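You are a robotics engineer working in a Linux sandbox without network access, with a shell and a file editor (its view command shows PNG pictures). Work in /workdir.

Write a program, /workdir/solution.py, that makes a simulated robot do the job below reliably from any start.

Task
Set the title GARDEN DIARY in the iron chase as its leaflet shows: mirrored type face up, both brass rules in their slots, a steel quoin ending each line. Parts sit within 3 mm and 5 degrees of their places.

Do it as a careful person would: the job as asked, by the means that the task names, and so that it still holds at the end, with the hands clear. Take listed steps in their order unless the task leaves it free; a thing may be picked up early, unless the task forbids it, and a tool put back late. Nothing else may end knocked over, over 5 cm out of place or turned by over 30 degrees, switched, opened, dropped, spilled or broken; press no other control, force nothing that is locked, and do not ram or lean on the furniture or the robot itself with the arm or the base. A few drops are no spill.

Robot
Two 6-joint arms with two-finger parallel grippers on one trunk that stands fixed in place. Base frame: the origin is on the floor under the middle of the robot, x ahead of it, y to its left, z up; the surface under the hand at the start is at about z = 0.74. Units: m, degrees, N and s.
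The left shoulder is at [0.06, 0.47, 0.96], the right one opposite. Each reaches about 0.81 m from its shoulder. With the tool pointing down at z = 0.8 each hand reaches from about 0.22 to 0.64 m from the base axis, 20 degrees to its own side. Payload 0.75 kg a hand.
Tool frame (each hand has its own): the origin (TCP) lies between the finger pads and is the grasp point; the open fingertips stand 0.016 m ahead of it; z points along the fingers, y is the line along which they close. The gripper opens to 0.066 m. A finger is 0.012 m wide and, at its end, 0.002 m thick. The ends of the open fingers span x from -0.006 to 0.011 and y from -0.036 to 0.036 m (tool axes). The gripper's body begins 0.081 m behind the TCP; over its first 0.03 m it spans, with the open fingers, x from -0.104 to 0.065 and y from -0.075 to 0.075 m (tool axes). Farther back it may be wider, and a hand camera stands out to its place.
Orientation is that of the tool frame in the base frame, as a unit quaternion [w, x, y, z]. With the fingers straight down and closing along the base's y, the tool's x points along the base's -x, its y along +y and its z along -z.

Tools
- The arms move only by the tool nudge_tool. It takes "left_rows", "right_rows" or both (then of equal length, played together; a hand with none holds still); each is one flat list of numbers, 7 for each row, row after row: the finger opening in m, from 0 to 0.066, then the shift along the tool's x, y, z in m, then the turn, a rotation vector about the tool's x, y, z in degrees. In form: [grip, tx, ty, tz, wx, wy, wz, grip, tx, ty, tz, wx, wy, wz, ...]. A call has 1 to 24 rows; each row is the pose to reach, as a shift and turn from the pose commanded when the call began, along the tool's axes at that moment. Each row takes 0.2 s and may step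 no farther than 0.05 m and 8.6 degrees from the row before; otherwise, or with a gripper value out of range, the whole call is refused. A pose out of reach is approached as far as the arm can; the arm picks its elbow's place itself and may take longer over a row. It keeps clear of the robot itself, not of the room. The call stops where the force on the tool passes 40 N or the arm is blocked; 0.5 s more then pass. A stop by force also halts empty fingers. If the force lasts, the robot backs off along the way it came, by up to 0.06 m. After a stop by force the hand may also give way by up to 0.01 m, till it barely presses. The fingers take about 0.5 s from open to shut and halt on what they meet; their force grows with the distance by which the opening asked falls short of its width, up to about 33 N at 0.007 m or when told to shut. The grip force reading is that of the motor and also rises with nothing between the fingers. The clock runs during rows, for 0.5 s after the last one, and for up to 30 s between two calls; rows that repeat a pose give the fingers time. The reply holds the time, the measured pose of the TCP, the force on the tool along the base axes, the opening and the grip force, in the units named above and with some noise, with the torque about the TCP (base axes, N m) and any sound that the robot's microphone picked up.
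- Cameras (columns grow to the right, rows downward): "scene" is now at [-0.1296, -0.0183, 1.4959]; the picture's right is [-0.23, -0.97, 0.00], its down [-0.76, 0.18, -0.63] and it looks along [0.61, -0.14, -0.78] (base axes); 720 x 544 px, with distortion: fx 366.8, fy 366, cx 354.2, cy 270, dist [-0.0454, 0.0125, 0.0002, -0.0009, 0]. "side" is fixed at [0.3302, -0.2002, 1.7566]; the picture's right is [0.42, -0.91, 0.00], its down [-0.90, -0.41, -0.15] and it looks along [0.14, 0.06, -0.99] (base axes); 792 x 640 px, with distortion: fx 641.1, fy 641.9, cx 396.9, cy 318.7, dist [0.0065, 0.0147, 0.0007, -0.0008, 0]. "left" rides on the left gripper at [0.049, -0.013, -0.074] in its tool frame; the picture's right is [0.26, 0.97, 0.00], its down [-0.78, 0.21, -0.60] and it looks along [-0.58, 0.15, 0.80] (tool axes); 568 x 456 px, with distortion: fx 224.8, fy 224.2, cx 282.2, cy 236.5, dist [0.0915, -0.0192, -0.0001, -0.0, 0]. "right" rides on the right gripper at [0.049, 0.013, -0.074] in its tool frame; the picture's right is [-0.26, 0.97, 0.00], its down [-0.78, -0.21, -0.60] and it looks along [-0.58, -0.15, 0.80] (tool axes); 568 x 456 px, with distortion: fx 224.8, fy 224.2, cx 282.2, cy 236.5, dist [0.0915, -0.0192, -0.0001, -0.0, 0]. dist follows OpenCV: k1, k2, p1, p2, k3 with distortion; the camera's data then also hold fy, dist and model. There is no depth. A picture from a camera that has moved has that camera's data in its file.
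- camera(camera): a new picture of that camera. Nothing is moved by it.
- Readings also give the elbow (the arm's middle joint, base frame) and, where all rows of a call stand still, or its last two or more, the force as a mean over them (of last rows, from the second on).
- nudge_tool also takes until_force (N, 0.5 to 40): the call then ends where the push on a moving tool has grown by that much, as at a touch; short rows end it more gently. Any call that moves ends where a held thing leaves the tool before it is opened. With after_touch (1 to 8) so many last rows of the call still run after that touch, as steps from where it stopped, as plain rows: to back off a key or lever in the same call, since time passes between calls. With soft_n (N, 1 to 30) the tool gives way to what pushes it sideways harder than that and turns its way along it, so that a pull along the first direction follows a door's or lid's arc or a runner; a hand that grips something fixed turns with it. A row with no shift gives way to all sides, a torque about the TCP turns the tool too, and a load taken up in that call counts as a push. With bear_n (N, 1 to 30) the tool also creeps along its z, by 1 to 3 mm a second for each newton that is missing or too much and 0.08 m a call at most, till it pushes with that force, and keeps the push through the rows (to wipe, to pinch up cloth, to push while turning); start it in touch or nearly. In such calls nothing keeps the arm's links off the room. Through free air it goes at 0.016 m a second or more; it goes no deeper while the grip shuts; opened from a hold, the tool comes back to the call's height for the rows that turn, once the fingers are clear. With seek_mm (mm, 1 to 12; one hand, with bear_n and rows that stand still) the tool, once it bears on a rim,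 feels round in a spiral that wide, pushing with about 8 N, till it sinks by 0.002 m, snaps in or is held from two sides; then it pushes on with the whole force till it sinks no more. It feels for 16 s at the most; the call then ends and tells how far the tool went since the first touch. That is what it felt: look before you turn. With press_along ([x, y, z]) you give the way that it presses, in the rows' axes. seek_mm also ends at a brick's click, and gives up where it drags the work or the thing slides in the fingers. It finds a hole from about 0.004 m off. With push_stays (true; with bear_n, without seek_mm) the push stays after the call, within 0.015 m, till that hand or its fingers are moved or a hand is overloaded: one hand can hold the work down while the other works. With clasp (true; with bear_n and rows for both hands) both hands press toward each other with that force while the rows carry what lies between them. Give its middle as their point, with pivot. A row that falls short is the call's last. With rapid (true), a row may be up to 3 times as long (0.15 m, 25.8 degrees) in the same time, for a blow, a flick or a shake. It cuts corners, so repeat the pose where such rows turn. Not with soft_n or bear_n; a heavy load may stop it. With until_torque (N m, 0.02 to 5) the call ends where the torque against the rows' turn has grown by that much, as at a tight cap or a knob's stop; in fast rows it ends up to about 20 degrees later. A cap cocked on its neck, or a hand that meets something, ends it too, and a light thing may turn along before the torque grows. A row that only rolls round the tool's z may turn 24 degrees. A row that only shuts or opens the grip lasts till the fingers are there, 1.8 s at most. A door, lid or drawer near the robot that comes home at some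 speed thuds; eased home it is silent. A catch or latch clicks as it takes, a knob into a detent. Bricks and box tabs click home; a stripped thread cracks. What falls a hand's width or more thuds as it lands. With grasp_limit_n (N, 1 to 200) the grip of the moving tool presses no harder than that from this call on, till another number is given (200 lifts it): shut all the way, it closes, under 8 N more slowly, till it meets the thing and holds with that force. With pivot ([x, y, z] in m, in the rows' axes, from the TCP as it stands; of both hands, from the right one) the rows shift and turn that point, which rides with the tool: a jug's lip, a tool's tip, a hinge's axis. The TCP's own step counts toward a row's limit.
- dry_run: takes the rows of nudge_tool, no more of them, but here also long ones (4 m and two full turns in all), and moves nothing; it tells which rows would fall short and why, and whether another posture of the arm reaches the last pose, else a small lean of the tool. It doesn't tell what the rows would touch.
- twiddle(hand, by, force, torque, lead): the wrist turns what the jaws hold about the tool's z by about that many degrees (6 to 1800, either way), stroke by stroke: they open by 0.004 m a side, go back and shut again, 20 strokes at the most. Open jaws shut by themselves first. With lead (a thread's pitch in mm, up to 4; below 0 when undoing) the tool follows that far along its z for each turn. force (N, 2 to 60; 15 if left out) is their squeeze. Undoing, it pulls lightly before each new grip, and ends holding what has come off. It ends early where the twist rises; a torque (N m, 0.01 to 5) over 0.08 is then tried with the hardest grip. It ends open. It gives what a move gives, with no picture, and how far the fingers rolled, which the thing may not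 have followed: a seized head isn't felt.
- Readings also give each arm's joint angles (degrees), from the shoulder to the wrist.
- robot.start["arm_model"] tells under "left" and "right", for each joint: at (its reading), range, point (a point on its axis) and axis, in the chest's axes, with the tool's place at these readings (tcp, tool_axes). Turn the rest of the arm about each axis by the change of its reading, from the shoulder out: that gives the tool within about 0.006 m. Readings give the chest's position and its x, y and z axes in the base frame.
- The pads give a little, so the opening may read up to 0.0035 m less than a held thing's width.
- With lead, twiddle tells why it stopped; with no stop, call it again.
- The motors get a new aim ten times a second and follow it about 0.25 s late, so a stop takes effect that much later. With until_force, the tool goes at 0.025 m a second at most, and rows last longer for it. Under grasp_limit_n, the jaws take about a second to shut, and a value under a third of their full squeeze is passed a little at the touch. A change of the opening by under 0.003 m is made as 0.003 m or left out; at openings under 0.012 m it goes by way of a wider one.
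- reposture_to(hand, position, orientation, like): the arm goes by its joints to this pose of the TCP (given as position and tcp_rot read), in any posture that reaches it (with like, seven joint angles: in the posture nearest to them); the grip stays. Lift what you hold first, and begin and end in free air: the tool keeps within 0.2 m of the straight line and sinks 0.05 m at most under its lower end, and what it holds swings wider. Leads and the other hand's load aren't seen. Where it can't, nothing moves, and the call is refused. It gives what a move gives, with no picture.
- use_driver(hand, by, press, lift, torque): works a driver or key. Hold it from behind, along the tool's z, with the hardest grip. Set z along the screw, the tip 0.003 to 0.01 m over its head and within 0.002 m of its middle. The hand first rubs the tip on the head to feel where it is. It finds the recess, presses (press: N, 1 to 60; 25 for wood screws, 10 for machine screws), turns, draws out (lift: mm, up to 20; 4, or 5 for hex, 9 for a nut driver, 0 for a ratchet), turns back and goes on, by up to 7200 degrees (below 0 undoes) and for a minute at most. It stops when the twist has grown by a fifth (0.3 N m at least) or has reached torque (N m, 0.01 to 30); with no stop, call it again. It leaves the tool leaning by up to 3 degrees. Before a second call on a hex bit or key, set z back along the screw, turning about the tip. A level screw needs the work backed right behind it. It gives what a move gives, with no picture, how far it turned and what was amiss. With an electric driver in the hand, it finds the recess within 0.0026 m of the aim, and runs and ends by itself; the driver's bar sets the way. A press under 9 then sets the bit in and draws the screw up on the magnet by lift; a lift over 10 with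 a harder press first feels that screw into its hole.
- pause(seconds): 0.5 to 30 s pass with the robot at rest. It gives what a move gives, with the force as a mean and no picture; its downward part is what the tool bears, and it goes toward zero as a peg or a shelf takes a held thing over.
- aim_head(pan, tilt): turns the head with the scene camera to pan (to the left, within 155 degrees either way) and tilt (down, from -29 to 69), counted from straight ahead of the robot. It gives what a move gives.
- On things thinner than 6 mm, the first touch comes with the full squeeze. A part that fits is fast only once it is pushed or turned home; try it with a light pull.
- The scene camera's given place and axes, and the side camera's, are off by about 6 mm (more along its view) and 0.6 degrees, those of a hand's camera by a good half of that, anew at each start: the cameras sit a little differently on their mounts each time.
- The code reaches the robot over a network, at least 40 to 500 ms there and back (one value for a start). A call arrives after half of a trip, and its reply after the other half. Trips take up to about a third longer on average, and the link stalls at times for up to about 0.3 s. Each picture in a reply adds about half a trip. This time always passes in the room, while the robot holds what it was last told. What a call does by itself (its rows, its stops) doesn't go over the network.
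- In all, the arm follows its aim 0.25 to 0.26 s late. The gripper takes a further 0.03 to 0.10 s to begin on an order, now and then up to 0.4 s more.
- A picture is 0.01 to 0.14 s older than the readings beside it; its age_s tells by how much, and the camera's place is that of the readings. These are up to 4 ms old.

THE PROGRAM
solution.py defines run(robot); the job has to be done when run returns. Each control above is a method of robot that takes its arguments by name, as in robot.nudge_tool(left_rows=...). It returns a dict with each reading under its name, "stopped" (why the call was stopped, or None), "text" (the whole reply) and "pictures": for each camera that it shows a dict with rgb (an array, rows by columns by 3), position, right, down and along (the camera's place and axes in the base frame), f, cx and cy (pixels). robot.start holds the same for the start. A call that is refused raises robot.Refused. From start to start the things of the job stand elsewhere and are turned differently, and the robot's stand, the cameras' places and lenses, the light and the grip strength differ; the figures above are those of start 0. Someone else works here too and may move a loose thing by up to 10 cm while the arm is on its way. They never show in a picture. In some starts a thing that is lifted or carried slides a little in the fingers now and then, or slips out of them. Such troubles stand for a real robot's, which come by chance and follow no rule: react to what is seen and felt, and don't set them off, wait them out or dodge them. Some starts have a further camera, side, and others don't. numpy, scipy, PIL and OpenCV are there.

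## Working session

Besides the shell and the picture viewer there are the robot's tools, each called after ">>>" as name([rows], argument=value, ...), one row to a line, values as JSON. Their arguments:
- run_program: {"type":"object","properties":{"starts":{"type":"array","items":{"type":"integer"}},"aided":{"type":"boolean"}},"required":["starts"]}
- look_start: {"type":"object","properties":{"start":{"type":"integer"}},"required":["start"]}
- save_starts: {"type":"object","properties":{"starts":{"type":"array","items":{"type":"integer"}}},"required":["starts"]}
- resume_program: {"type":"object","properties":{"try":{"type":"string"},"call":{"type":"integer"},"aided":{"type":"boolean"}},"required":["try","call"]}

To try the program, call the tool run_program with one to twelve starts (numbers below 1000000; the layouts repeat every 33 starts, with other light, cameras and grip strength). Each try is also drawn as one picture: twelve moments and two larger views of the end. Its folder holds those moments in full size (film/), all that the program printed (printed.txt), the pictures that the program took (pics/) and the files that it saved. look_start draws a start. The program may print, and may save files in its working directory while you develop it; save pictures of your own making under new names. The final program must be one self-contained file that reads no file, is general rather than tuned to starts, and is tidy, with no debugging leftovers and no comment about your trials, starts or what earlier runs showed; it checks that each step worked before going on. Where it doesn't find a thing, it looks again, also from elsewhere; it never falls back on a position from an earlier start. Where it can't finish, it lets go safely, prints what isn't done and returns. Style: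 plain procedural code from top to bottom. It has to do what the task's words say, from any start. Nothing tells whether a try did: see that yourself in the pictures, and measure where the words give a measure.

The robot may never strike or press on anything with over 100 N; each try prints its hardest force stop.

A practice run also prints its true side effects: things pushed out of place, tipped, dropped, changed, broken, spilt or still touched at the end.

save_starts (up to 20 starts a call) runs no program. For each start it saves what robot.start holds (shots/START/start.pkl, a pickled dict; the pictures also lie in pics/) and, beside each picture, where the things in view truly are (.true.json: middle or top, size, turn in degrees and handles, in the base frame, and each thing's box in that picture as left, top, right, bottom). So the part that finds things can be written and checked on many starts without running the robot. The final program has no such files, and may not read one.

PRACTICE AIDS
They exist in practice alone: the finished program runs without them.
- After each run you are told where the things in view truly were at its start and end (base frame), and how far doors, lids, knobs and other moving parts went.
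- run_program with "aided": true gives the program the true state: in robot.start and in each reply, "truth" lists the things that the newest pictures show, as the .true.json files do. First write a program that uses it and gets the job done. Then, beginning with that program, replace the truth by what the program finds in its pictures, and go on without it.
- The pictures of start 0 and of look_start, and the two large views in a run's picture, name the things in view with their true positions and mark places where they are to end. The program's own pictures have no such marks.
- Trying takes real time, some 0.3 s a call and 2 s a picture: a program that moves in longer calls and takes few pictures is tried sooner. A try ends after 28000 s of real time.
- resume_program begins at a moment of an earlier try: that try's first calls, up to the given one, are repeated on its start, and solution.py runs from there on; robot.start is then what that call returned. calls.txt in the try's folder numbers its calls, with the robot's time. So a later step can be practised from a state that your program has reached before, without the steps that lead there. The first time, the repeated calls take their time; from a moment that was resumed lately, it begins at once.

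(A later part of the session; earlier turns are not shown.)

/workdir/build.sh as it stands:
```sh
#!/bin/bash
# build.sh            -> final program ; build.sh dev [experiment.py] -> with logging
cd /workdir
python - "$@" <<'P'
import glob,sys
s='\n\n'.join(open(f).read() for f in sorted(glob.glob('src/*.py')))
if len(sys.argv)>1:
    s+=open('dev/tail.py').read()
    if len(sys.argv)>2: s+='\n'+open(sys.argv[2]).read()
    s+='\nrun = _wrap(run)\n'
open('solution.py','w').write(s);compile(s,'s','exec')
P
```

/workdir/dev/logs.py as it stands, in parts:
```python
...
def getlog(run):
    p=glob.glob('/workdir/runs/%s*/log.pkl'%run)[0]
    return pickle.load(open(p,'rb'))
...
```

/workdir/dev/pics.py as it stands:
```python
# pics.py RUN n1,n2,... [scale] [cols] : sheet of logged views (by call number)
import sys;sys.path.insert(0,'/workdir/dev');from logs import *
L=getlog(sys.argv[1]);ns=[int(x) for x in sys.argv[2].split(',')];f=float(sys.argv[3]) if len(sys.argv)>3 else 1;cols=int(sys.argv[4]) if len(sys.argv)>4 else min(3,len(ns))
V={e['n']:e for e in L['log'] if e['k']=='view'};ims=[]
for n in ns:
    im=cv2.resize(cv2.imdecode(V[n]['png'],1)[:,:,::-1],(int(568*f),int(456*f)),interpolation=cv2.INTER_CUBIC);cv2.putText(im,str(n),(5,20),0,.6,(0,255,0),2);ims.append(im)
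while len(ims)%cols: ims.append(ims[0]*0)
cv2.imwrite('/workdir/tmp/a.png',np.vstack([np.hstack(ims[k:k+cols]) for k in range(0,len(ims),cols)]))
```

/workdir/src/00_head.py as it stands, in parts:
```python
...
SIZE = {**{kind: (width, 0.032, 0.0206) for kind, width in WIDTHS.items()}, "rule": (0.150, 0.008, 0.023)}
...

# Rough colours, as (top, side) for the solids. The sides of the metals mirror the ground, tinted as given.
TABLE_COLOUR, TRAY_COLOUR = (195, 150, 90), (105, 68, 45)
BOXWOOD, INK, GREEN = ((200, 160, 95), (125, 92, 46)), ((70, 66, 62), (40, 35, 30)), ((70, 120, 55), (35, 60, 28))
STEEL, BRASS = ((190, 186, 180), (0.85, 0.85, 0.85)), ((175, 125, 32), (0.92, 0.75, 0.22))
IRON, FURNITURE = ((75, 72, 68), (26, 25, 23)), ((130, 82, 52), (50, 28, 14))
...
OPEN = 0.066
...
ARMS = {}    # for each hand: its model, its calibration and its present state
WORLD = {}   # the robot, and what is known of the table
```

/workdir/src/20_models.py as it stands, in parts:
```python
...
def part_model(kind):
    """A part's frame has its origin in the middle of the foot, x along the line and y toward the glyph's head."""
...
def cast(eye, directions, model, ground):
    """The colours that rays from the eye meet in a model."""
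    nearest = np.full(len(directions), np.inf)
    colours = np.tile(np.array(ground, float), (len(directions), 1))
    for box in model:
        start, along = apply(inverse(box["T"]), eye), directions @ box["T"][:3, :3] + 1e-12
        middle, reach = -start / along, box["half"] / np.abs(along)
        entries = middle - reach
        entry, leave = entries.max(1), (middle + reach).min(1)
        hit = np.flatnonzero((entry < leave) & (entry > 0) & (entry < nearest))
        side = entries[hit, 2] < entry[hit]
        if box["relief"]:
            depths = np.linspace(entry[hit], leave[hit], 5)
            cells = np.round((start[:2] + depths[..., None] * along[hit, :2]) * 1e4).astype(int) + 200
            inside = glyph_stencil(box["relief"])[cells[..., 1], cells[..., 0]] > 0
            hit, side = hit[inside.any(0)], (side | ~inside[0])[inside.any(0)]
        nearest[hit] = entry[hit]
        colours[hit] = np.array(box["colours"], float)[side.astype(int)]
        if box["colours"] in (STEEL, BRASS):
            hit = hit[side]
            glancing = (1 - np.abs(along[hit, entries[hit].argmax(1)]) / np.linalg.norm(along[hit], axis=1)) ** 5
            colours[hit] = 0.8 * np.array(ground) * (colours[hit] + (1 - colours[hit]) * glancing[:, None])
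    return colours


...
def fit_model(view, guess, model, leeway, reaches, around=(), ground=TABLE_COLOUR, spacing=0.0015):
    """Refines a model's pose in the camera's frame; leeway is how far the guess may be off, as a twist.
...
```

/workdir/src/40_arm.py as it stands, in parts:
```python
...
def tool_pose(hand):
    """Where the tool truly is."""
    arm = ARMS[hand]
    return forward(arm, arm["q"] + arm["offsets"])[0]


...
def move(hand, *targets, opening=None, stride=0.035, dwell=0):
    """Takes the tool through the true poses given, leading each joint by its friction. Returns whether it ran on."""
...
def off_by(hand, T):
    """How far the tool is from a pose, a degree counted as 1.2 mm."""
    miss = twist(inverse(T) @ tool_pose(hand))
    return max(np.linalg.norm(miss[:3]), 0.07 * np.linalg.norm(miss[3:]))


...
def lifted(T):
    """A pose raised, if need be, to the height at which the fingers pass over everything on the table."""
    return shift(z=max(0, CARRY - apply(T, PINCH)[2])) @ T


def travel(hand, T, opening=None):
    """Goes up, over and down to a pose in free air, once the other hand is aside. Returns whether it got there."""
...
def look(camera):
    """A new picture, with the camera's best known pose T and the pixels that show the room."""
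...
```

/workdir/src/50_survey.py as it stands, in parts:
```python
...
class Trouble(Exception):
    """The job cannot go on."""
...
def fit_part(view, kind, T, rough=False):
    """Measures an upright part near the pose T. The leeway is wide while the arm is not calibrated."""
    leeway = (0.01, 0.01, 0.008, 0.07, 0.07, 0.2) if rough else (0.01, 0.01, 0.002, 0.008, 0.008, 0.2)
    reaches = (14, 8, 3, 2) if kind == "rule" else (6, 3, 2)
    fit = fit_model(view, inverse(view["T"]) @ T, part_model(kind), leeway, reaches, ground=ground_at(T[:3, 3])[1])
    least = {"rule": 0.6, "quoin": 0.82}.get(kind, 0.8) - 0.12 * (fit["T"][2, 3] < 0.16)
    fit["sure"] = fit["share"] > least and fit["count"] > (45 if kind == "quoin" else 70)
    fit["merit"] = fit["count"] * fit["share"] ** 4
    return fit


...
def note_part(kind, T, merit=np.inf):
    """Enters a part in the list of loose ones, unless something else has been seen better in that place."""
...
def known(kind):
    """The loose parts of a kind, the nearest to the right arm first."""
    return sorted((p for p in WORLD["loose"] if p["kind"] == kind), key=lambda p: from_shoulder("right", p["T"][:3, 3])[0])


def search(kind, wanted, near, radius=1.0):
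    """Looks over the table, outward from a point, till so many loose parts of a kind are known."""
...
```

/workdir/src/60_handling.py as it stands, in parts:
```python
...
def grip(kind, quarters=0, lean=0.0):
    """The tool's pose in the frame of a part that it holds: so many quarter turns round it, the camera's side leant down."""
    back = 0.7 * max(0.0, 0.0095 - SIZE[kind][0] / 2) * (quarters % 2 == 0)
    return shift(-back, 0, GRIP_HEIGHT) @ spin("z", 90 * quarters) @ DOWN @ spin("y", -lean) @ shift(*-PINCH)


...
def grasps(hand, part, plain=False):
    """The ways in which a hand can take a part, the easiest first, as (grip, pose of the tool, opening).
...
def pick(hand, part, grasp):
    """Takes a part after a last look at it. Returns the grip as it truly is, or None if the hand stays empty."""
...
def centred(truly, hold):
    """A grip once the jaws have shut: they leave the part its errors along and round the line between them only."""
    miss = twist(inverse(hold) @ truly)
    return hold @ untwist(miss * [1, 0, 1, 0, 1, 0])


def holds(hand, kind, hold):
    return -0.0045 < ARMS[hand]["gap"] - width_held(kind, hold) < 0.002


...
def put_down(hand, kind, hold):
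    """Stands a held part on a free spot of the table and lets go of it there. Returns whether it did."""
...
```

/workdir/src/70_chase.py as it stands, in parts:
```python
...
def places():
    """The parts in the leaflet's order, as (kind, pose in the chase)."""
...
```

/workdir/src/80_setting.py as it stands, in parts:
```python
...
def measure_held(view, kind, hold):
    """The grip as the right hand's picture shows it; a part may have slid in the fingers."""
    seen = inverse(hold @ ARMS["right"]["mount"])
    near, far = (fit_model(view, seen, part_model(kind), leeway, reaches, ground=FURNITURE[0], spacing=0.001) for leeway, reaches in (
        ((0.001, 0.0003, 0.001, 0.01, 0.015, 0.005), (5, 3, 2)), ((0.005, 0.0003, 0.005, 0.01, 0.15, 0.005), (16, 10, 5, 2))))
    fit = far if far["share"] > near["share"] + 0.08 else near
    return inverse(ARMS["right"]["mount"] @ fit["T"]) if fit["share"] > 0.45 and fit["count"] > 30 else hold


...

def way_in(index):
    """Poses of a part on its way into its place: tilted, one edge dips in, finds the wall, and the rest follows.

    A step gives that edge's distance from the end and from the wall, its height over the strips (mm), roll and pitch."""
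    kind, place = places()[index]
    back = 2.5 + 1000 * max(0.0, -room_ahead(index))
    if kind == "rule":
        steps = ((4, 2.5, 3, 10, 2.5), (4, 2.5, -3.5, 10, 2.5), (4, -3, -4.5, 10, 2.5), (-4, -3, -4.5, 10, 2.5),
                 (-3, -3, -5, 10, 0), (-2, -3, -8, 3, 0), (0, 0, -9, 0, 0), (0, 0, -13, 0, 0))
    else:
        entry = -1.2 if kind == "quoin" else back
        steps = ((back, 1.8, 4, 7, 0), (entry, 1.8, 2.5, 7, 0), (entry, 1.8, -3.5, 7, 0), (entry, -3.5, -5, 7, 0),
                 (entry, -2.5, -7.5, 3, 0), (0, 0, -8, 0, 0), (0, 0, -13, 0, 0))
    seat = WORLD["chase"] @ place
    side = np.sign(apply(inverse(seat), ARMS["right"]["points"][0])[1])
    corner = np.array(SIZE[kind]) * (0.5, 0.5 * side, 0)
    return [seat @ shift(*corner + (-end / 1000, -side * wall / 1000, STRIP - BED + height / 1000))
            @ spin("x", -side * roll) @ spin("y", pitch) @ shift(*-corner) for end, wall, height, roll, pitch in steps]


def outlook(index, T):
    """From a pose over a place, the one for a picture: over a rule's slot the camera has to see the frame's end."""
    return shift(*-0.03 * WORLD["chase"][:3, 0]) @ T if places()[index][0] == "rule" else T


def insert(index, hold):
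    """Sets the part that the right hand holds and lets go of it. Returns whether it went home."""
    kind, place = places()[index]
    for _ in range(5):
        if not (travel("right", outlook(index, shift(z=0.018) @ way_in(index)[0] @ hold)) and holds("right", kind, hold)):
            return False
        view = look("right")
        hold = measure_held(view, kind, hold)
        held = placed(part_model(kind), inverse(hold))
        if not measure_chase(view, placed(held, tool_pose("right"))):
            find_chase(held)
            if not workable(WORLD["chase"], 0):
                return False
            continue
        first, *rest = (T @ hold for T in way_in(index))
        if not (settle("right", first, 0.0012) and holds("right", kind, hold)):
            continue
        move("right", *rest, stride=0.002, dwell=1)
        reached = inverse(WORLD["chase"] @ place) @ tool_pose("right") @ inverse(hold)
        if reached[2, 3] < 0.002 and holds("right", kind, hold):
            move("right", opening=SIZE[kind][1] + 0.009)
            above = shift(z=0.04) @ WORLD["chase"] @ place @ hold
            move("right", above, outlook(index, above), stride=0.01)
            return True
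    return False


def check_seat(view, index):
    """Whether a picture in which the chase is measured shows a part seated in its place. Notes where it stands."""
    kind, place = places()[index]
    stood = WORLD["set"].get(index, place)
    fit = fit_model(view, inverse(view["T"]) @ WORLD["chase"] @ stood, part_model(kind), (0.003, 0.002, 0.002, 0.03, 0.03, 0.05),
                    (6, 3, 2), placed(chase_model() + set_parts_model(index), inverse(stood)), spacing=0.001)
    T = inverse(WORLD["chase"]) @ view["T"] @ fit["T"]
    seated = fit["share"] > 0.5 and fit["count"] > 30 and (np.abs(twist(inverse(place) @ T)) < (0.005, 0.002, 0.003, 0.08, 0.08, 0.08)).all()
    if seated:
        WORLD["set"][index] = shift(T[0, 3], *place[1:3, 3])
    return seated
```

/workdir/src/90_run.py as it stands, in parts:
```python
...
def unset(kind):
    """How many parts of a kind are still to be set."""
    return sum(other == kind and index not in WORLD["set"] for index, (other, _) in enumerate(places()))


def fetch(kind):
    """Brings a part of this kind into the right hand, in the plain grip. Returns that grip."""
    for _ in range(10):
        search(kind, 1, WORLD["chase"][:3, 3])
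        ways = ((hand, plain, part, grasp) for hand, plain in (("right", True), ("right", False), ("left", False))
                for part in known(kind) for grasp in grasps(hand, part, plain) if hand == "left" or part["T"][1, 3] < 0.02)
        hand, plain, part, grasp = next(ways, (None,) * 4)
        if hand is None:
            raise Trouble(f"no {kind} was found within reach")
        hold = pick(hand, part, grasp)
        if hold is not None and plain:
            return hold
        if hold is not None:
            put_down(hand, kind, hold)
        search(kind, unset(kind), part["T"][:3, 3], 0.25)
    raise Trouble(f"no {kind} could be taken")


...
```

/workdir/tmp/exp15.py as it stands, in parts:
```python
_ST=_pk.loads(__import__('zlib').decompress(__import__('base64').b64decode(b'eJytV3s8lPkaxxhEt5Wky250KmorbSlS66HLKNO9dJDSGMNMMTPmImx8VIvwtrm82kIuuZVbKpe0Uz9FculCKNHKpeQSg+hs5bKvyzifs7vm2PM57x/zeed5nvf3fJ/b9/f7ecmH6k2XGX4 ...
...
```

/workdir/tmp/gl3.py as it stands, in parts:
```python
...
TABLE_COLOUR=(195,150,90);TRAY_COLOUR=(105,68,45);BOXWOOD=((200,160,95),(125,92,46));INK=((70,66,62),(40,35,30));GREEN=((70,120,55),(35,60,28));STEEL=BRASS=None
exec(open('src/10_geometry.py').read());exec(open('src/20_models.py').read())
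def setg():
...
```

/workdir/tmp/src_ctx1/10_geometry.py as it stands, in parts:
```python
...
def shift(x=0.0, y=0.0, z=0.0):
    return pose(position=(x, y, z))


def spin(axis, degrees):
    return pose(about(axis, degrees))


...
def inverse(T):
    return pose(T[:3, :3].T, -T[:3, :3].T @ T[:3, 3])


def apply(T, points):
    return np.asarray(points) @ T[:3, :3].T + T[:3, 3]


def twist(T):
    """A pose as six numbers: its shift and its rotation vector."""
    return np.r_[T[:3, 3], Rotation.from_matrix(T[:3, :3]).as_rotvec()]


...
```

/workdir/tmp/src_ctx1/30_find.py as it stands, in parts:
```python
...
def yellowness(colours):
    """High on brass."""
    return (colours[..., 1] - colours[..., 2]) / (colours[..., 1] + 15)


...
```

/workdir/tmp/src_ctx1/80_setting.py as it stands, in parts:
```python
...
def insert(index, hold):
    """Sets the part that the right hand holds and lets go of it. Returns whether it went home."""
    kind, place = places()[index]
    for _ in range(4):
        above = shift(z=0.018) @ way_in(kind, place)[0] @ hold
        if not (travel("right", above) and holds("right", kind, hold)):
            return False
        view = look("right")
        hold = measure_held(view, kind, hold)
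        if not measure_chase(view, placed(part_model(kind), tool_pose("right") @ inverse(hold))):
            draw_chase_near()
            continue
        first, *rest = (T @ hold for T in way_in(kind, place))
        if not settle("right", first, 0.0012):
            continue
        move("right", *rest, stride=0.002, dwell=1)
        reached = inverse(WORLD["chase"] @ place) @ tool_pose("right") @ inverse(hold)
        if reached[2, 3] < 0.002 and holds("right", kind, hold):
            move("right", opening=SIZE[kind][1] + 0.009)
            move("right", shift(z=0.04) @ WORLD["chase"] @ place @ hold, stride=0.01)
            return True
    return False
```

```bash
cd /workdir && export OPENBLAS_NUM_THREADS=1 && python - <<'P'
def sub(f,a,b,n=1):
    s=open(f).read(); assert s.count(a)>=1,(f,a); open(f,'w').write(s.replace(a,b) if n==0 else s.replace(a,b,n))
sub('src/20_models.py','''        colours[hit] = np.array(box["colours"], float)[side.astype(int)]
        if box["colours"] in (STEEL, BRASS):
            hit = hit[side]
            glancing = (1 - np.abs(along[hit, entries[hit].argmax(1)]) / np.linalg.norm(along[hit], axis=1)) ** 5
            colours[hit] = 0.8 * np.array(ground) * (colours[hit] + (1 - colours[hit]) * glancing[:, None])
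''','''        top, flank = box["colours"]
        colours[hit] = np.where(side[:, None], flank or 0.7 * np.array(ground), top)
''')
sub('src/00_head.py','''STEEL, BRASS = ((190, 186, 180), (0.85, 0.85, 0.85)), ((175, 125, 32), (0.92, 0.75, 0.22))''','''STEEL, BRASS = ((190, 186, 180), None), ((175, 125, 32), (78, 42, 8))''')
sub('src/00_head.py','''The sides of the metals mirror the ground, tinted as given.''','''The sides of steel mirror the ground.''')
sub('src/50_survey.py','''least = {"rule": 0.6, "quoin": 0.82}.get(kind, 0.8) - 0.12 * (fit["T"][2, 3] < 0.16)''','''least = 0.45 if kind == "rule" else 0.8 - 0.12 * (fit["T"][2, 3] < 0.16)''')
f='src/80_setting.py'
sub(f,'''        steps = ((4, 2.5, 3, 10, 2.5), (4, 2.5, -3.5, 10, 2.5), (4, -3, -4.5, 10, 2.5), (-4, -3, -4.5, 10, 2.5),
                 (-3, -3, -5, 10, 0), (-2, -3, -8, 3, 0), (0, 0, -9, 0, 0), (0, 0, -13, 0, 0))''',
'''        steps = ((4, 2.5, 3, 10, 2.5), (4, 2.5, -3.5, 10, 2.5), (2, -3, -4.5, 10, 2.5), (-9, -3, -4.5, 10, 2.5),
                 (-9, -3, -5, 10, 0), (-8, -3, -8, 3, 0), (-8, 0, -11, 0, 0), (0, 0, -13, 0, 0))''')
sub(f,'''    """From a pose over a place, the one for a picture: over a rule's slot the camera has to see the frame's end."""
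    return shift(*-0.03 * WORLD["chase"][:3, 0]) @ T if places()[index][0] == "rule" else T
''','''    """From a pose over a place, the one for a picture. A rule's slot has to show its end, a set rule also its side."""
    kind, place = places()[index]
    return shift(*WORLD["chase"][:3, :2] @ (-0.03, -inward * place[1, 3])) @ T if kind == "rule" else T
''')
sub(f,'def outlook(index, T):','def outlook(index, T, inward=0.0):')
sub(f,'''move("right", above, outlook(index, above), stride=0.01)''','''move("right", above, outlook(index, above, 0.8), stride=0.015)''')
sub(f,'''    fit = fit_model(view, inverse(view["T"]) @ WORLD["chase"] @ stood, part_model(kind), (0.003, 0.002, 0.002, 0.03, 0.03, 0.05),
                    (6, 3, 2), placed''','''    leeway = (0.002, 0.0004, 0.004, 0.005, 0.06, 0.003) if kind == "rule" else (0.003, 0.002, 0.002, 0.03, 0.03, 0.05)
    fit = fit_model(view, inverse(view["T"]) @ WORLD["chase"] @ stood, part_model(kind), leeway,
                    (8, 4, 2), placed''')
sub(f,'''    seated = fit["share"] > 0.5 and fit["count"] > 30 and (np.abs(twist(inverse(place) @ T)) < (0.005, 0.002, 0.003, 0.08, 0.08, 0.08)).all()
''','''    corners = np.array(SIZE[kind]) * [[x, y, 1] for x in (-0.5, 0.5) for y in (-0.5, 0.5)]
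    seated = fit["share"] > 0.45 and fit["count"] > 30 and (np.abs(apply(T, corners) - apply(place, corners)) < (0.005, 0.0025, 0.004)).all()
''')
P
./build.sh dev tmp/exp15.py
```

```text
(no output)
```

>>> resume_program(try="014_start9", call=315)

```text
start 9: the program ran to its end; ended at 1123 s after 217 calls; force stops 0; side effects: none; picture: runs/016_start9/film.png
truly, at the start (base frame, m): iron chase middle [0.482, -0.147, 0.748], turned -95.0 degrees; letter g type middle [0.477, 0.11, 0.756], turned -97.0 degrees; letter a type middle [0.456, -0.345, 0.756], turned -112.0 degrees; letter r type middle [0.543, 0.054, 0.756], turned -99.0 degrees; letter d type middle [0.506, -0.416, 0.756], turned -101.0 degrees; letter e type middle [0.411, 0.167, 0.756], turned -88.0 degrees; letter n type middle [0.376, -0.378, 0.756], turned -108.0 degrees; leaf ornament middle [0.36, -0.429, 0.756], turned -113.0 degrees; letter d type middle [0.407, 0.059, 0.756], turned -92.0 degrees; letter i type middle [0.521, -0.364, 0.756], turned -102.0 degrees; letter a type middle [0.479, 0.164, 0.756], turned -90.0 degrees; letter r type middle [0.426, -0.449, 0.756], turned -108.0 degrees; letter y type middle [0.409, 0.113, 0.756], turned -92.0 degrees; leaf ornament middle [0.441, -0.397, 0.756], turned -108.0 degrees; brass rule middle [0.432, -0.503, 0.756], turned -16.0 degrees; steel quoin middle [0.475, 0.056, 0.755], turned -96.0 degrees
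truly, at the end (base frame, m): iron chase middle [0.435, -0.176, 0.748], turned -98.0 degrees; letter g type middle [0.453, -0.249, 0.758], turned -98.0 degrees; letter a type middle [0.456, -0.223, 0.758], turned -98.0 degrees; letter r type middle [0.409, -0.164, 0.758], turned -98.0 degrees; letter d type middle [0.462, -0.178, 0.758], turned -98.0 degrees; letter e type middle [0.464, -0.158, 0.758], turned -98.0 degrees; letter n type middle [0.468, -0.135, 0.758], turned -98.0 degrees; leaf ornament middle [0.398, -0.245, 0.758], turned -98.0 degrees; letter d type middle [0.401, -0.225, 0.758], turned -98.0 degrees; letter i type middle [0.403, -0.208, 0.758], turned -98.0 degrees; letter a type middle [0.405, -0.187, 0.758], turned -98.0 degrees; letter r type middle [0.459, -0.199, 0.758], turned -98.0 degrees; letter y type middle [0.412, -0.143, 0.758], turned -97.0 degrees; leaf ornament middle [0.414, -0.123, 0.758], turned -97.0 degrees; brass rule middle [0.497, -0.184, 0.758], turned -98.0 degrees; steel quoin middle [0.475, 0.056, 0.755], turned -96.0 degrees
DEV seat not confirmed 13
STOPPED 339 stopped in row 4 (left hand): the held thing left the tool; the commanded pose is now the measured one
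Traceback (most recent call last):
  File "solution.py", line 1347, in run
    try: fn(rec)
         ~~^^^^^
  File "solution.py", line 1359, in run
    set_part(index)
    ~~~~~~~~^^^^^^^
  File "solution.py", line 1331, in f
    r = fn(*a, **kw)
  File "solution.py", line 1262, in set_part
    hold = fetch(kind)
  File "solution.py", line 1331, in f
    r = fn(*a, **kw)
  File "solution.py", line 1249, in fetch
    raise Trouble(f"no {kind} was found within reach")
<run_path>.Trouble: no rule was found within reach

calls 532 pics 80 real 253 cpu 23
```

```bash
cd /workdir && export OPENBLAS_NUM_THREADS=1 && python dev/tr.py 016 315 350 mf | grep -v "fit [A-Zl2]" | cut -c1-130; python - <<'P'
import sys;sys.path.insert(0,'/workdir/dev');from logs import *
L=getlog('016')
for e in L['log']:
    if e['k']=='call' and e['n'] in(338,339): print(e['text'][:900]); print(np.round(np.reshape(e['kw']['left_rows'],(-1,7))[:6],3))
P
python dev/pics.py 016 332,341,343,345 1 2
```

```text
315 > set_part 13
315 > fetch rule
315 > search rule 1
315 < search None
315 > pick right rule(426.6,-506.0,744.0|-17.3 ln0.0)
316   mv r 5 [ 403 -499  827] err [0.5 0.8 1.4] [0.3 0.1 0.2] gap 25.9
317 VIEW right
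    fit 150x8 0.80 196 [ 3.2 -0.   0.3 -0.1  0.2  1. ]
318   mv r 1 [ 426 -507  782] err [-0.9  0.3 -1.1] [-0.2 -0.   0.3] gap 25.9
319   mv r 7 [ 426 -507  758] err [ 1.2 -0.   0.1] [ 0.1 -0.2  0. ] gap 25.9
319 < settle True
320   mv r 0 [ 427 -507  757] err [0. 0. 0.] [0. 0. 0.] gap 7.3
320 < pick (5.2,0.0,28.9|0.0 ln179.9)
320 < fetch (5.2,0.0,28.9|0.0 ln179.9)
320 > insert 13 (5.2,0.0,28.9|0.0 ln179.9)
321   mv r 5 [ 497 -154  798] err [-2.7  0.8 -3.9] [-0.4  0.4  0.4] gap 7.3
322 VIEW right
    fit 150x8 0.84 90 [-0.   0.3 -0.6 -0.2 -0.7 -0.3]
    fit 150x8 0.82 90 [-0.2  0.2 -1.5  0.2 -2.3 -0. ]
322 < held [-0.   0.3 -0.6 -0.2 -0.7 -0.3]
    fit chase 0.75 172 [ 0.7  0.5 -0.5  0.1  0.5 -0. ]
322 < chase True (431.9,-177.5,743.2|-97.9 ln0.5)
323   mv r 7 [ 493 -184  780] err [ 1.6 -4.8 -1.7] [-0.2  0.1 -0.7] gap 7.3
324   mv r 7 [ 493 -184  780] err [-1.2  2.2 -0.8] [0.  0.1 0.5] gap 7.3
325   mv r 7 [ 493 -184  780] err [ 1.7 -1.1  0.4] [ 0.1 -0.1 -0.1] gap 7.3
326   mv r 7 [ 493 -184  780] err [-1.7  1.4 -0.3] [-0.   0.  -0.1] gap 7.3
327   mv r 7 [ 493 -184  780] err [ 0.1 -2.1  0.2] [-0.3  0.1 -0.2] gap 7.3
327 < settle True
329   mv r 7 [ 493 -188  760] err [ 0.4 -0.6  3.4] [-0.1  0.  -0.2] gap 7.3
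330   mv r 0 [ 493 -187  761] err [0. 0. 0.] [0. 0. 0.] gap 17.5
331   mv r 2 [ 448 -151  803] err [-0.2  1.5  0.1] [ 0.1 -0.2  0.4] gap 17.5
331 < insert True
332 VIEW right
    fit chase 0.69 245 [ 0.2  0.   0.4  0.4  0.2 -0. ]
332 < chase True (431.9,-177.8,743.5|-98.0 ln0.4)
    fit 150x8 0.55 62 [-1.  -0.  -1.4  0.   2.4 -0.1]
332 < check_seat False
332 < set_part None
332 > set_part 14
332 > fetch rule
332 > search rule 1
332 < search None
332 > pick left rule(514.0,215.3,744.0|-2.0 ln0.0)
333   mv r 5 [ 356 -380  864] err [ 0.8 -0.3  0.1] [-0.1 -0.1  0.3] gap 17.5
334   mv l 5 [489 216 827] err [ 2.2  1.3 -0.2] [-0.1 -0.1 -0.4] gap 25.9
335 VIEW left
    fit 150x8 0.98 241 [ 0.7  0.3  1.3  1.1 -0.5 -0.1]
336   mv l 1 [513 215 782] err [ 0.5 -1.6  0.5] [0.1 0.2 0.2] gap 25.9
337   mv l 7 [513 215 758] err [-1.3 -1.2 -0.2] [-0.1  0.4  0.1] gap 25.9
337 < settle True
338   mv l 0 [513 214 757] err [0. 0. 0.] [0. 0. 0.] gap 7.3
338 < pick (2.9,0.0,28.6|0.0 ln179.6)
338 > put_down left rule
339 STOP stopped in row 4 (left hand): the held thing left the tool; the commanded pose is now the measured one
339   mv l 5 [275  -1 783] err [238.1 213.5  30.5] [ -1.   -1.7 -90.3] gap 0.0
339 < put_down False
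339 > search rule 1
340   mv l 5 [544 210 878] err [2.1 0.8 5.4] [ 0.  -0.4 -0.3] gap 66.1
341 VIEW left
342   mv l 5 [519 245 878] err [ 0.5 -1.   0.8] [-0.3 -0.1 -0.1] gap 66.1
343 VIEW left
345   mv l 5 [509 186 878] err [1.3 0.5 0.5] [ 0.3 -0.3  0.1] gap 66.1
346 VIEW left
347   mv l 5 [552 154 881] err [-0.3 -0.2  1. ] [-0.2  0.2  0.1] gap 66.1
348 VIEW left
349   mv l 5 [570 300 878] err [1.5 3.1 1. ] [-0.  -0.1  0.6] gap 66.1
350 VIEW left
t: 720.1
left_position: [0.5064, 0.2159, 0.771]
left_tcp_rot: [-0.028, 0.023, 0.999, -0.01]
left_force: [3.3, -1.5, 6.4]
left_mean force: [2.29, -1.01, 5.66]
left_wrist_torque: [0.15, 0.2, -0.08]
left_finger_gap: 0.0073
left_gripper_force: 33.2
left_joint angles: [28.7, 47.4, 0.0, 72.3, 2.8, 62.7, 24.7]
left_elbow: [0.289, 0.3448, 1.119]
right_position: [0.3652, -0.375, 0.8789]
right_tcp_rot: [0.012, -0.015, 1.0, 0.013]
right_force: [4.0, 1.2, -1.9]
right_mean force: [3.96, 1.35, -1.71]
right_wrist_torque: [0.0, 0.0, -0.01]
right_finger_gap: 0.0175
right_gripper_force: 0.0
right_joint angles: [16.6, 2.5, 0.0, 124.1, 1.4, 51.7, 14.0]
right_elbow: [0.1289, -0.4489, 1.2569]
left joints allow a turn about the tool's z of: [200.0, -150.0]
chest position: [-0.0002, 0.0001, 0.9599]
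chest axes: [[1.0, 0.0, 0.0002], [0.0, 1.0, 0.0], [-0.0002, 0.0, 1.0]]
head pan, tilt: [-12.1, 50.0]
[[0. 0. 0. 0. 0. 0. 0.]]
t: 722.0
left_position: [0.5069, 0.2144, 0.8269]
left_tcp_rot: [-0.022, 0.009, 1.0, -0.013]
left_force: [-6.2, 4.5, 1.2]
left_wrist_torque: [-0.19, -0.08, 0.06]
left_finger_gap: 0.0
left_gripper_force: 25.9
left_joint angles: [28.8, 41.8, 0.0, 71.3, 2.8, 68.5, 26.6]
left_elbow: [0.2739, 0.3519, 1.1442]
right_position: [0.3657, -0.3749, 0.8789]
right_tcp_rot: [0.014, -0.015, 1.0, 0.014]
right_force: [1.4, 0.5, 0.0]
right_wrist_torque: [-0.02, 0.13, -0.01]
right_finger_gap: 0.0175
right_gripper_force: 0.1
right_joint angles: [16.6, 2.5, 0.0, 124.1, 1.4, 51.5, 14.0]
right_elbow: [0.1289, -0.4489, 1.2569]
left joints allow a turn about the tool's z of: [200.0, -140.0]
chest position: [-0.0001, 0.0001, 0.9599]
chest axes: [[1.0, 0.0, 0.0], [0.0, 1.0, 0.0], [0.0, 0.0, 1.0]]
head pan, tilt: [-12.1, 50.0]
stopped in row 4 (left hand): the held thing left the tool; the commanded pose is now the m
[[ 0.0000e+00 -5.0000e-03 -4.0000e-03 -4.4000e-02  8.3500e-01 -2.0030e+00
  -3.5000e-01]
 [ 0.0000e+00 -2.0000e-03 -4.0000e-03 -6.9000e-02  8.4600e-01 -1.9960e+00
  -3.0700e-01]
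 [ 0.0000e+00 -2.0000e-03 -4.0000e-03 -6.9000e-02  8.4600e-01 -1.9960e+00
  -3.0700e-01]
 [ 0.0000e+00  1.9000e-02 -2.4000e-02 -6.3000e-02  1.1480e+00 -1.5530e+00
  -7.2300e+00]
 [ 0.0000e+00  3.7000e-02 -4.0000e-02 -6.1000e-02  1.1390e+00 -1.5700e+00
  -1.4292e+01]
 [ 0.0000e+00  5.4000e-02 -5.6000e-02 -6.0000e-02  9.9400e-01 -1.7370e+00
  -2.1266e+01]]Traceback (most recent call last):
  File "/workdir/dev/pics.py", line 6, in <module>
    im=cv2.resize(cv2.imdecode(V[n]['png'],1)[:,:,::-1],(int(568*f),int(456*f)),interpolation=cv2.INTER_CUBIC);cv2.putText(im,str(n),(5,20),0,.6,(0,255,0),2);ims.append(im)
                               ~^^^
KeyError: 345
```

```bash
cd /workdir && export OPENBLAS_NUM_THREADS=1 && python dev/pics.py 016 332,335,341,343,346,350 1 3
```

```text
(no output)
```

View /workdir/tmp/a.png

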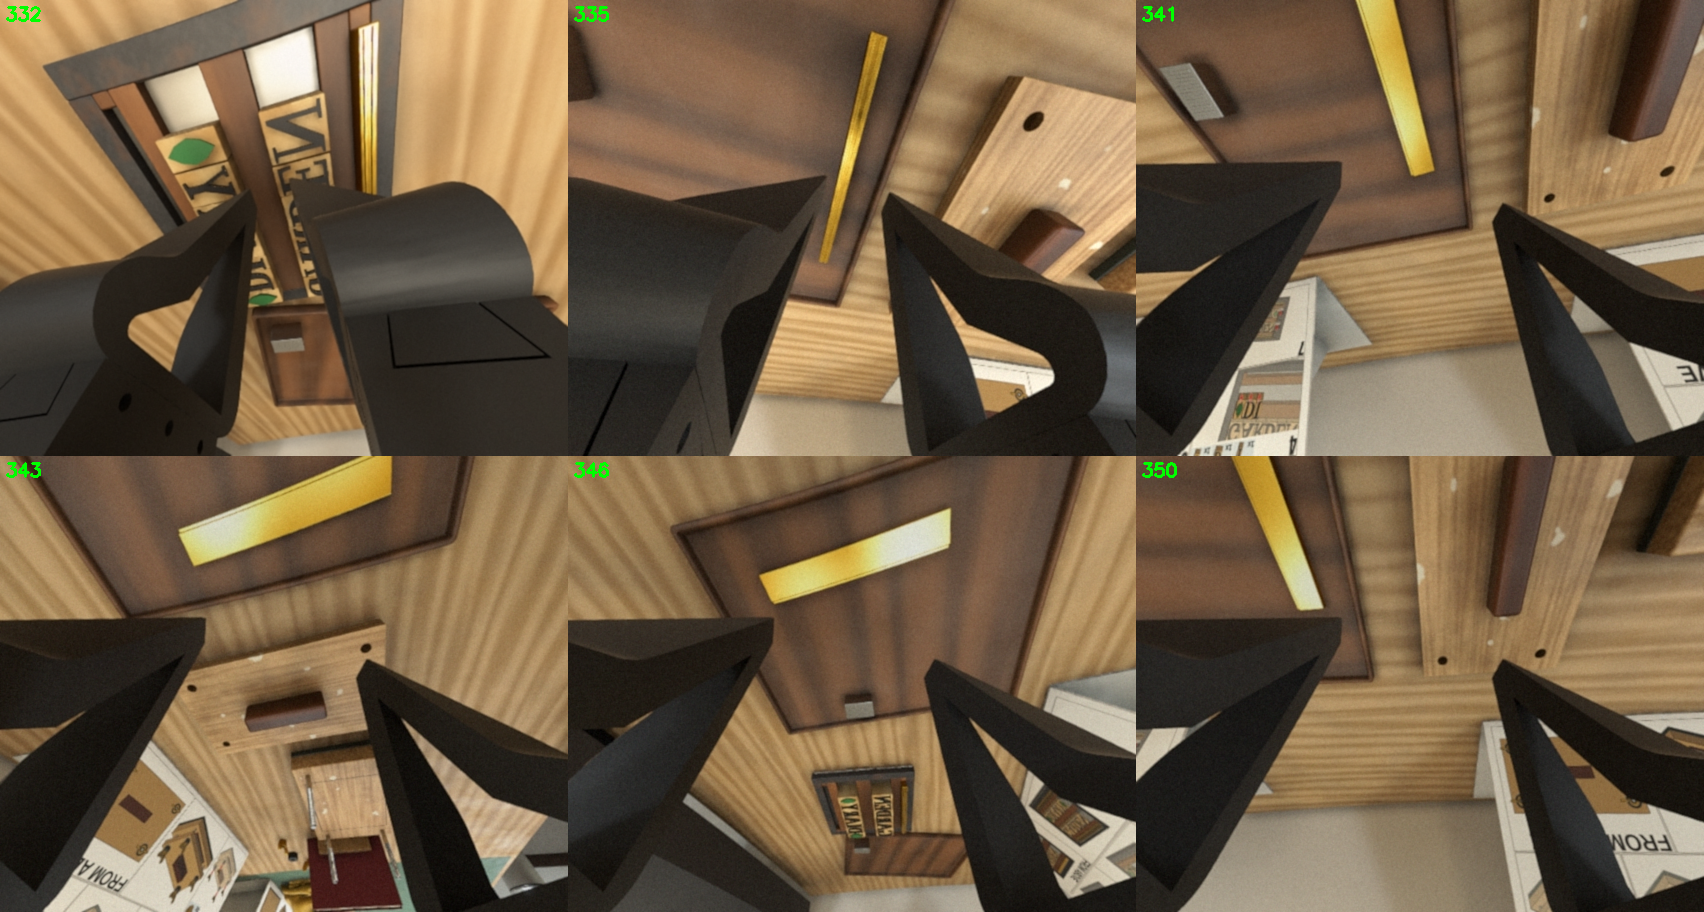

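```bash
cd /workdir && export OPENBLAS_NUM_THREADS=1
python - <<'P'
def sub(f,a,b,n=1):
    s=open(f).read(); assert s.count(a)>=1,(f,a); open(f,'w').write(s.replace(a,b) if n==0 else s.replace(a,b,n))
sub('src/30_find.py','''    """High on brass."""
    return (colours[..., 1] - colours[..., 2]) / (colours[..., 1] + 15)''','''    """High on brass, also where it glares."""
    return np.maximum((colours[..., 1] - colours[..., 2]) / (colours[..., 1] + 15), (colours[..., 1] - 150) / 130)''')
f='src/80_setting.py'
s=open(f).read()
a=s.index('def outlook');b=s.index('def insert')
s=s[:a]+s[b:]
s=s.replace('''        if not (travel("right", outlook(index, shift(z=0.018) @ way_in(index)[0] @ hold)) and holds("right", kind, hold)):
''','''        above = shift(z=0.018) @ way_in(index)[0] @ shift(x=-0.03 * (kind == "rule")) @ hold
        if not (travel("right", above) and holds("right", kind, hold)):
''')
s=s.replace('''            above = shift(z=0.04) @ WORLD["chase"] @ place @ hold
            move("right", above, outlook(index, above, 0.8), stride=0.015)
''','''            move("right", shift(z=0.04) @ WORLD["chase"] @ place @ hold, stride=0.01)
''')
s=s.replace('''    side = np.sign(apply(inverse(seat), ARMS["right"]["points"][0])[1])
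''','''    side = shoulder_side(seat)
''')
s=s.replace('''def way_in(''','''def shoulder_side(seat):
    return np.sign(apply(inverse(seat), ARMS["right"]["points"][0])[1])


def way_in(''')
s+='''

def look_at_place(index):
    """A picture of a place in the chase; a rule's is taken aslant, so that its height shows."""
    kind, place = places()[index]
    seat = WORLD["chase"] @ place
    slant = spin("x", -22 * shoulder_side(seat)) @ shift(-0.03, 0, 0.08) if kind == "rule" else shift(z=0.04)
    if off_by("right", seat @ slant @ grip(kind)) > 0.01:
        travel("right", seat @ slant @ grip(kind), OPEN)
    return look("right")
'''
open(f,'w').write(s)
sub('src/90_run.py','''            view = look("right")
            WORLD["set"][index]''','''            view = look_at_place(index)
            WORLD["set"][index]''')
P
./build.sh dev tmp/exp15.py
```

```text
(no output)
```

>>> resume_program(try="014_start9", call=315)

```text
start 9: the program ran to its end; ended at 685 s after 6 calls; force stops 0; side effects: none; picture: runs/017_start9/film.png
truly, at the start (base frame, m): iron chase middle [0.482, -0.147, 0.748], turned -95.0 degrees; letter g type middle [0.477, 0.11, 0.756], turned -97.0 degrees; letter a type middle [0.456, -0.345, 0.756], turned -112.0 degrees; letter r type middle [0.543, 0.054, 0.756], turned -99.0 degrees; letter d type middle [0.506, -0.416, 0.756], turned -101.0 degrees; letter e type middle [0.411, 0.167, 0.756], turned -88.0 degrees; letter n type middle [0.376, -0.378, 0.756], turned -108.0 degrees; leaf ornament middle [0.36, -0.429, 0.756], turned -113.0 degrees; letter d type middle [0.407, 0.059, 0.756], turned -92.0 degrees; letter i type middle [0.521, -0.364, 0.756], turned -102.0 degrees; letter a type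 middle [0.479, 0.164, 0.756], turned -90.0 degrees; letter r type middle [0.426, -0.449, 0.756], turned -108.0 degrees; letter y type middle [0.409, 0.113, 0.756], turned -92.0 degrees; leaf ornament middle [0.441, -0.397, 0.756], turned -108.0 degrees; brass rule middle [0.432, -0.503, 0.756], turned -16.0 degrees; steel quoin middle [0.475, 0.056, 0.755], turned -96.0 degrees
truly, at the end (base frame, m): iron chase middle [0.435, -0.176, 0.748], turned -98.0 degrees; letter g type middle [0.453, -0.249, 0.758], turned -98.0 degrees; letter a type middle [0.456, -0.223, 0.758], turned -98.0 degrees; letter r type middle [0.409, -0.164, 0.758], turned -98.0 degrees; letter d type middle [0.462, -0.178, 0.758], turned -98.0 degrees; letter e type middle [0.464, -0.158, 0.758], turned -98.0 degrees; letter n type middle [0.468, -0.135, 0.758], turned -98.0 degrees; leaf ornament middle [0.398, -0.245, 0.758], turned -98.0 degrees; letter d type middle [0.401, -0.225, 0.758], turned -98.0 degrees; letter i type middle [0.403, -0.208, 0.758], turned -98.0 degrees; letter a type middle [0.405, -0.187, 0.758], turned -98.0 degrees; letter r type middle [0.459, -0.199, 0.758], turned -98.0 degrees; letter y type middle [0.412, -0.143, 0.758], turned -97.0 degrees; leaf ornament middle [0.414, -0.123, 0.758], turned -97.0 degrees; brass rule middle [0.431, -0.502, 0.756], turned -18.0 degrees; steel quoin middle [0.475, 0.056, 0.755], turned -96.0 degrees
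STOPPED 321 stopped in row 4 (right hand): the held thing left the tool; the commanded pose is now the measured one
Traceback (most recent call last):
  File "solution.py", line 1355, in run
    try: fn(rec)
         ~~^^^^^
  File "solution.py", line 1367, in run
    set_part(index)
    ~~~~~~~~^^^^^^^
  File "solution.py", line 1339, in f
    r = fn(*a, **kw)
  File "solution.py", line 1282, in set_part
    raise Trouble(f"{kind} was lost")
<run_path>.Trouble: rule was lost

calls 321 pics 1 real 6 cpu 0
```

```bash
cd /workdir && export OPENBLAS_NUM_THREADS=1 && cat > tmp/exp18.py <<E
$(cat tmp/st.txt)
_N0=315
def run(robot):
    global GRIP_HEIGHT
    ARMS.update(_ST['arms']); WORLD.update(_ST['world']); WORLD.update(robot=robot, working='right', set={i: places()[i][1] for i in range(13)})
    for i in range(16):
        GRIP_HEIGHT = (0.0132, 0.0095)[i % 2]
        part = known('rule')[0]
        if part['T'][1,3] > 0: print('lost'); break
        g = next(grasps('right', part, True)); hold = pick('right', part, g)
        if hold is None: print('no pick'); continue
        T = tool_pose('right'); up = lifted(T)
        ok = move('right', up, up, shift(0,0.03,0) @ up, up, dwell=1)
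        if ok:
            v = look('right'); h2 = measure_held(v, 'rule', hold)
            print(i, GRIP_HEIGHT, 'held', twist(hold @ inverse(h2)) * np.repeat([1000, 57.3], 3))
            move('right', shift(z=0.02) @ T); move('right', shift(z=-0.003) @ T, stride=0.008)
        else: print(i, GRIP_HEIGHT, 'SLIP')
        move('right', opening=0.026); note_part('rule', T @ inverse(hold))
E
./build.sh dev tmp/exp18.py
```

```text
(no output)
```

>>> resume_program(try="014_start9", call=315)

```text
start 9: the program ran to its end; ended at 863 s after 157 calls; force stops 0; side effects: none; picture: runs/018_start9/film.png
truly, at the start (base frame, m): iron chase middle [0.482, -0.147, 0.748], turned -95.0 degrees; letter g type middle [0.477, 0.11, 0.756], turned -97.0 degrees; letter a type middle [0.456, -0.345, 0.756], turned -112.0 degrees; letter r type middle [0.543, 0.054, 0.756], turned -99.0 degrees; letter d type middle [0.506, -0.416, 0.756], turned -101.0 degrees; letter e type middle [0.411, 0.167, 0.756], turned -88.0 degrees; letter n type middle [0.376, -0.378, 0.756], turned -108.0 degrees; leaf ornament middle [0.36, -0.429, 0.756], turned -113.0 degrees; letter d type middle [0.407, 0.059, 0.756], turned -92.0 degrees; letter i type middle [0.521, -0.364, 0.756], turned -102.0 degrees; letter a type middle [0.479, 0.164, 0.756], turned -90.0 degrees; letter r type middle [0.426, -0.449, 0.756], turned -108.0 degrees; letter y type middle [0.409, 0.113, 0.756], turned -92.0 degrees; leaf ornament middle [0.441, -0.397, 0.756], turned -108.0 degrees; brass rule middle [0.432, -0.503, 0.756], turned -16.0 degrees; steel quoin middle [0.475, 0.056, 0.755], turned -96.0 degrees
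truly, at the end (base frame, m): iron chase middle [0.435, -0.176, 0.748], turned -98.0 degrees; letter g type middle [0.453, -0.249, 0.758], turned -98.0 degrees; letter a type middle [0.456, -0.223, 0.758], turned -98.0 degrees; letter r type middle [0.409, -0.164, 0.758], turned -98.0 degrees; letter d type middle [0.462, -0.178, 0.758], turned -98.0 degrees; letter e type middle [0.464, -0.158, 0.758], turned -98.0 degrees; letter n type middle [0.468, -0.135, 0.758], turned -98.0 degrees; leaf ornament middle [0.398, -0.245, 0.758], turned -98.0 degrees; letter d type middle [0.401, -0.225, 0.758], turned -98.0 degrees; letter i type middle [0.403, -0.208, 0.758], turned -98.0 degrees; letter a type middle [0.405, -0.187, 0.758], turned -98.0 degrees; letter r type middle [0.459, -0.199, 0.758], turned -98.0 degrees; letter y type middle [0.412, -0.143, 0.758], turned -97.0 degrees; leaf ornament middle [0.414, -0.123, 0.758], turned -97.0 degrees; brass rule middle [0.425, -0.482, 0.756], turned -15.0 degrees; steel quoin middle [0.475, 0.056, 0.755], turned -96.0 degrees
0 0.0132 held [ 0.   -0.54 -1.31 -1.88  0.41  0.16]
1 0.0095 held [ 0.01 -0.51 -1.07 -1.57  0.09 -0.11]
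2 0.0132 held [ 0.01 -0.51 -1.22 -1.78  0.02 -0.18]
STOPPED 351 stopped in row 6 (right hand): the held thing left the tool; the commanded pose is now the measured one
3 0.0095 SLIP
4 0.0132 held [ 0.   -0.23 -1.7  -2.05  0.04  0.  ]
5 0.0095 held [ 0.01 -0.52 -1.24 -1.75  0.21 -0.02]
6 0.0132 held [ 0.01 -0.62 -1.39 -2.05  0.35  0.16]
7 0.0095 held [ 0.   -0.54 -1.26 -1.78  0.17 -0.02]
8 0.0132 held [ 0.01 -0.6  -1.25 -1.91  0.36  0.09]
9 0.0095 held [ 0.01 -0.61 -1.35 -1.93  0.15  0.05]
10 0.0132 held [ 0.   -0.62 -1.48 -2.14  0.28  0.18]
11 0.0095 held [ 0.   -0.53 -1.28 -1.8   0.32  0.05]
12 0.0132 held [ 0.   -0.53 -1.34 -1.93  0.22  0.05]
13 0.0095 held [ 0.   -0.43 -1.43 -1.83 -0.05 -0.16]
14 0.0132 held [ 0.01 -0.62 -1.49 -2.16  0.24  0.13]
15 0.0095 held [ 0.   -0.46 -1.54 -1.99 -0.09 -0.12]
calls 472 pics 31 real 130 cpu 3
```

```bash
cd /workdir && export OPENBLAS_NUM_THREADS=1 && python - <<'P'
def sub(f,a,b,n=1):
    s=open(f).read(); assert s.count(a)>=1,(f,a); open(f,'w').write(s.replace(a,b) if n==0 else s.replace(a,b,n))
sub('src/80_setting.py','''return inverse(ARMS["right"]["mount"] @ fit["T"]) if''','''return centred(inverse(ARMS["right"]["mount"] @ fit["T"]), hold) if''')
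sub('src/80_setting.py','''((0.001, 0.0003, 0.001, 0.01, 0.015, 0.005), (5, 3, 2)), ((0.005, 0.0003, 0.005, 0.01, 0.15, 0.005)''','''((0.001, 0.0003, 0.001, 0.004, 0.015, 0.004), (5, 3, 2)), ((0.005, 0.0003, 0.005, 0.004, 0.15, 0.004)''')
sub('src/90_run.py','''            raise Trouble(f"{kind} was lost")''','''            print("DEV lost", index)
            search(kind, unset(kind), tool_pose("right")[:3, 3], 0.25)''')
sub('src/90_run.py','''        if hold is not None:
            put_down(hand, kind, hold)
        search(kind, unset(kind), part["T"][:3, 3], 0.25)''','''        if hold is not None:
            put_down(hand, kind, hold)
        search(kind, unset(kind), tool_pose(hand)[:3, 3], 0.25)''')
P
./build.sh dev tmp/exp15.py
```

```text
(no output)
```

>>> resume_program(try="014_start9", call=315)

```text
start 9: the program ran to its end; ended at 879 s after 101 calls; force stops 0; side effects: none; picture: runs/019_start9/film.png
truly, at the start (base frame, m): iron chase middle [0.482, -0.147, 0.748], turned -95.0 degrees; letter g type middle [0.477, 0.11, 0.756], turned -97.0 degrees; letter a type middle [0.456, -0.345, 0.756], turned -112.0 degrees; letter r type middle [0.543, 0.054, 0.756], turned -99.0 degrees; letter d type middle [0.506, -0.416, 0.756], turned -101.0 degrees; letter e type middle [0.411, 0.167, 0.756], turned -88.0 degrees; letter n type middle [0.376, -0.378, 0.756], turned -108.0 degrees; leaf ornament middle [0.36, -0.429, 0.756], turned -113.0 degrees; letter d type middle [0.407, 0.059, 0.756], turned -92.0 degrees; letter i type middle [0.521, -0.364, 0.756], turned -102.0 degrees; letter a type middle [0.479, 0.164, 0.756], turned -90.0 degrees; letter r type middle [0.426, -0.449, 0.756], turned -108.0 degrees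; letter y type middle [0.409, 0.113, 0.756], turned -92.0 degrees; leaf ornament middle [0.441, -0.397, 0.756], turned -108.0 degrees; brass rule middle [0.432, -0.503, 0.756], turned -16.0 degrees; steel quoin middle [0.475, 0.056, 0.755], turned -96.0 degrees
truly, at the end (base frame, m): iron chase middle [0.435, -0.176, 0.748], turned -98.0 degrees; letter g type middle [0.453, -0.249, 0.758], turned -98.0 degrees; letter a type middle [0.456, -0.223, 0.758], turned -98.0 degrees; letter r type middle [0.409, -0.164, 0.758], turned -98.0 degrees; letter d type middle [0.462, -0.178, 0.758], turned -98.0 degrees; letter e type middle [0.465, -0.158, 0.758], turned -98.0 degrees; letter n type middle [0.468, -0.136, 0.758], turned -98.0 degrees; leaf ornament middle [0.398, -0.245, 0.758], turned -98.0 degrees; letter d type middle [0.401, -0.225, 0.758], turned -98.0 degrees; letter i type middle [0.403, -0.208, 0.758], turned -98.0 degrees; letter a type middle [0.406, -0.188, 0.758], turned -98.0 degrees; letter r type middle [0.459, -0.199, 0.758], turned -98.0 degrees; letter y type middle [0.412, -0.143, 0.758], turned -98.0 degrees; leaf ornament middle [0.414, -0.124, 0.758], turned -98.0 degrees; brass rule middle [0.497, -0.184, 0.758], turned -98.0 degrees; steel quoin middle [0.417, -0.102, 0.757], turned -98.0 degrees
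calls 416 pics 17 real 131 cpu 6
```

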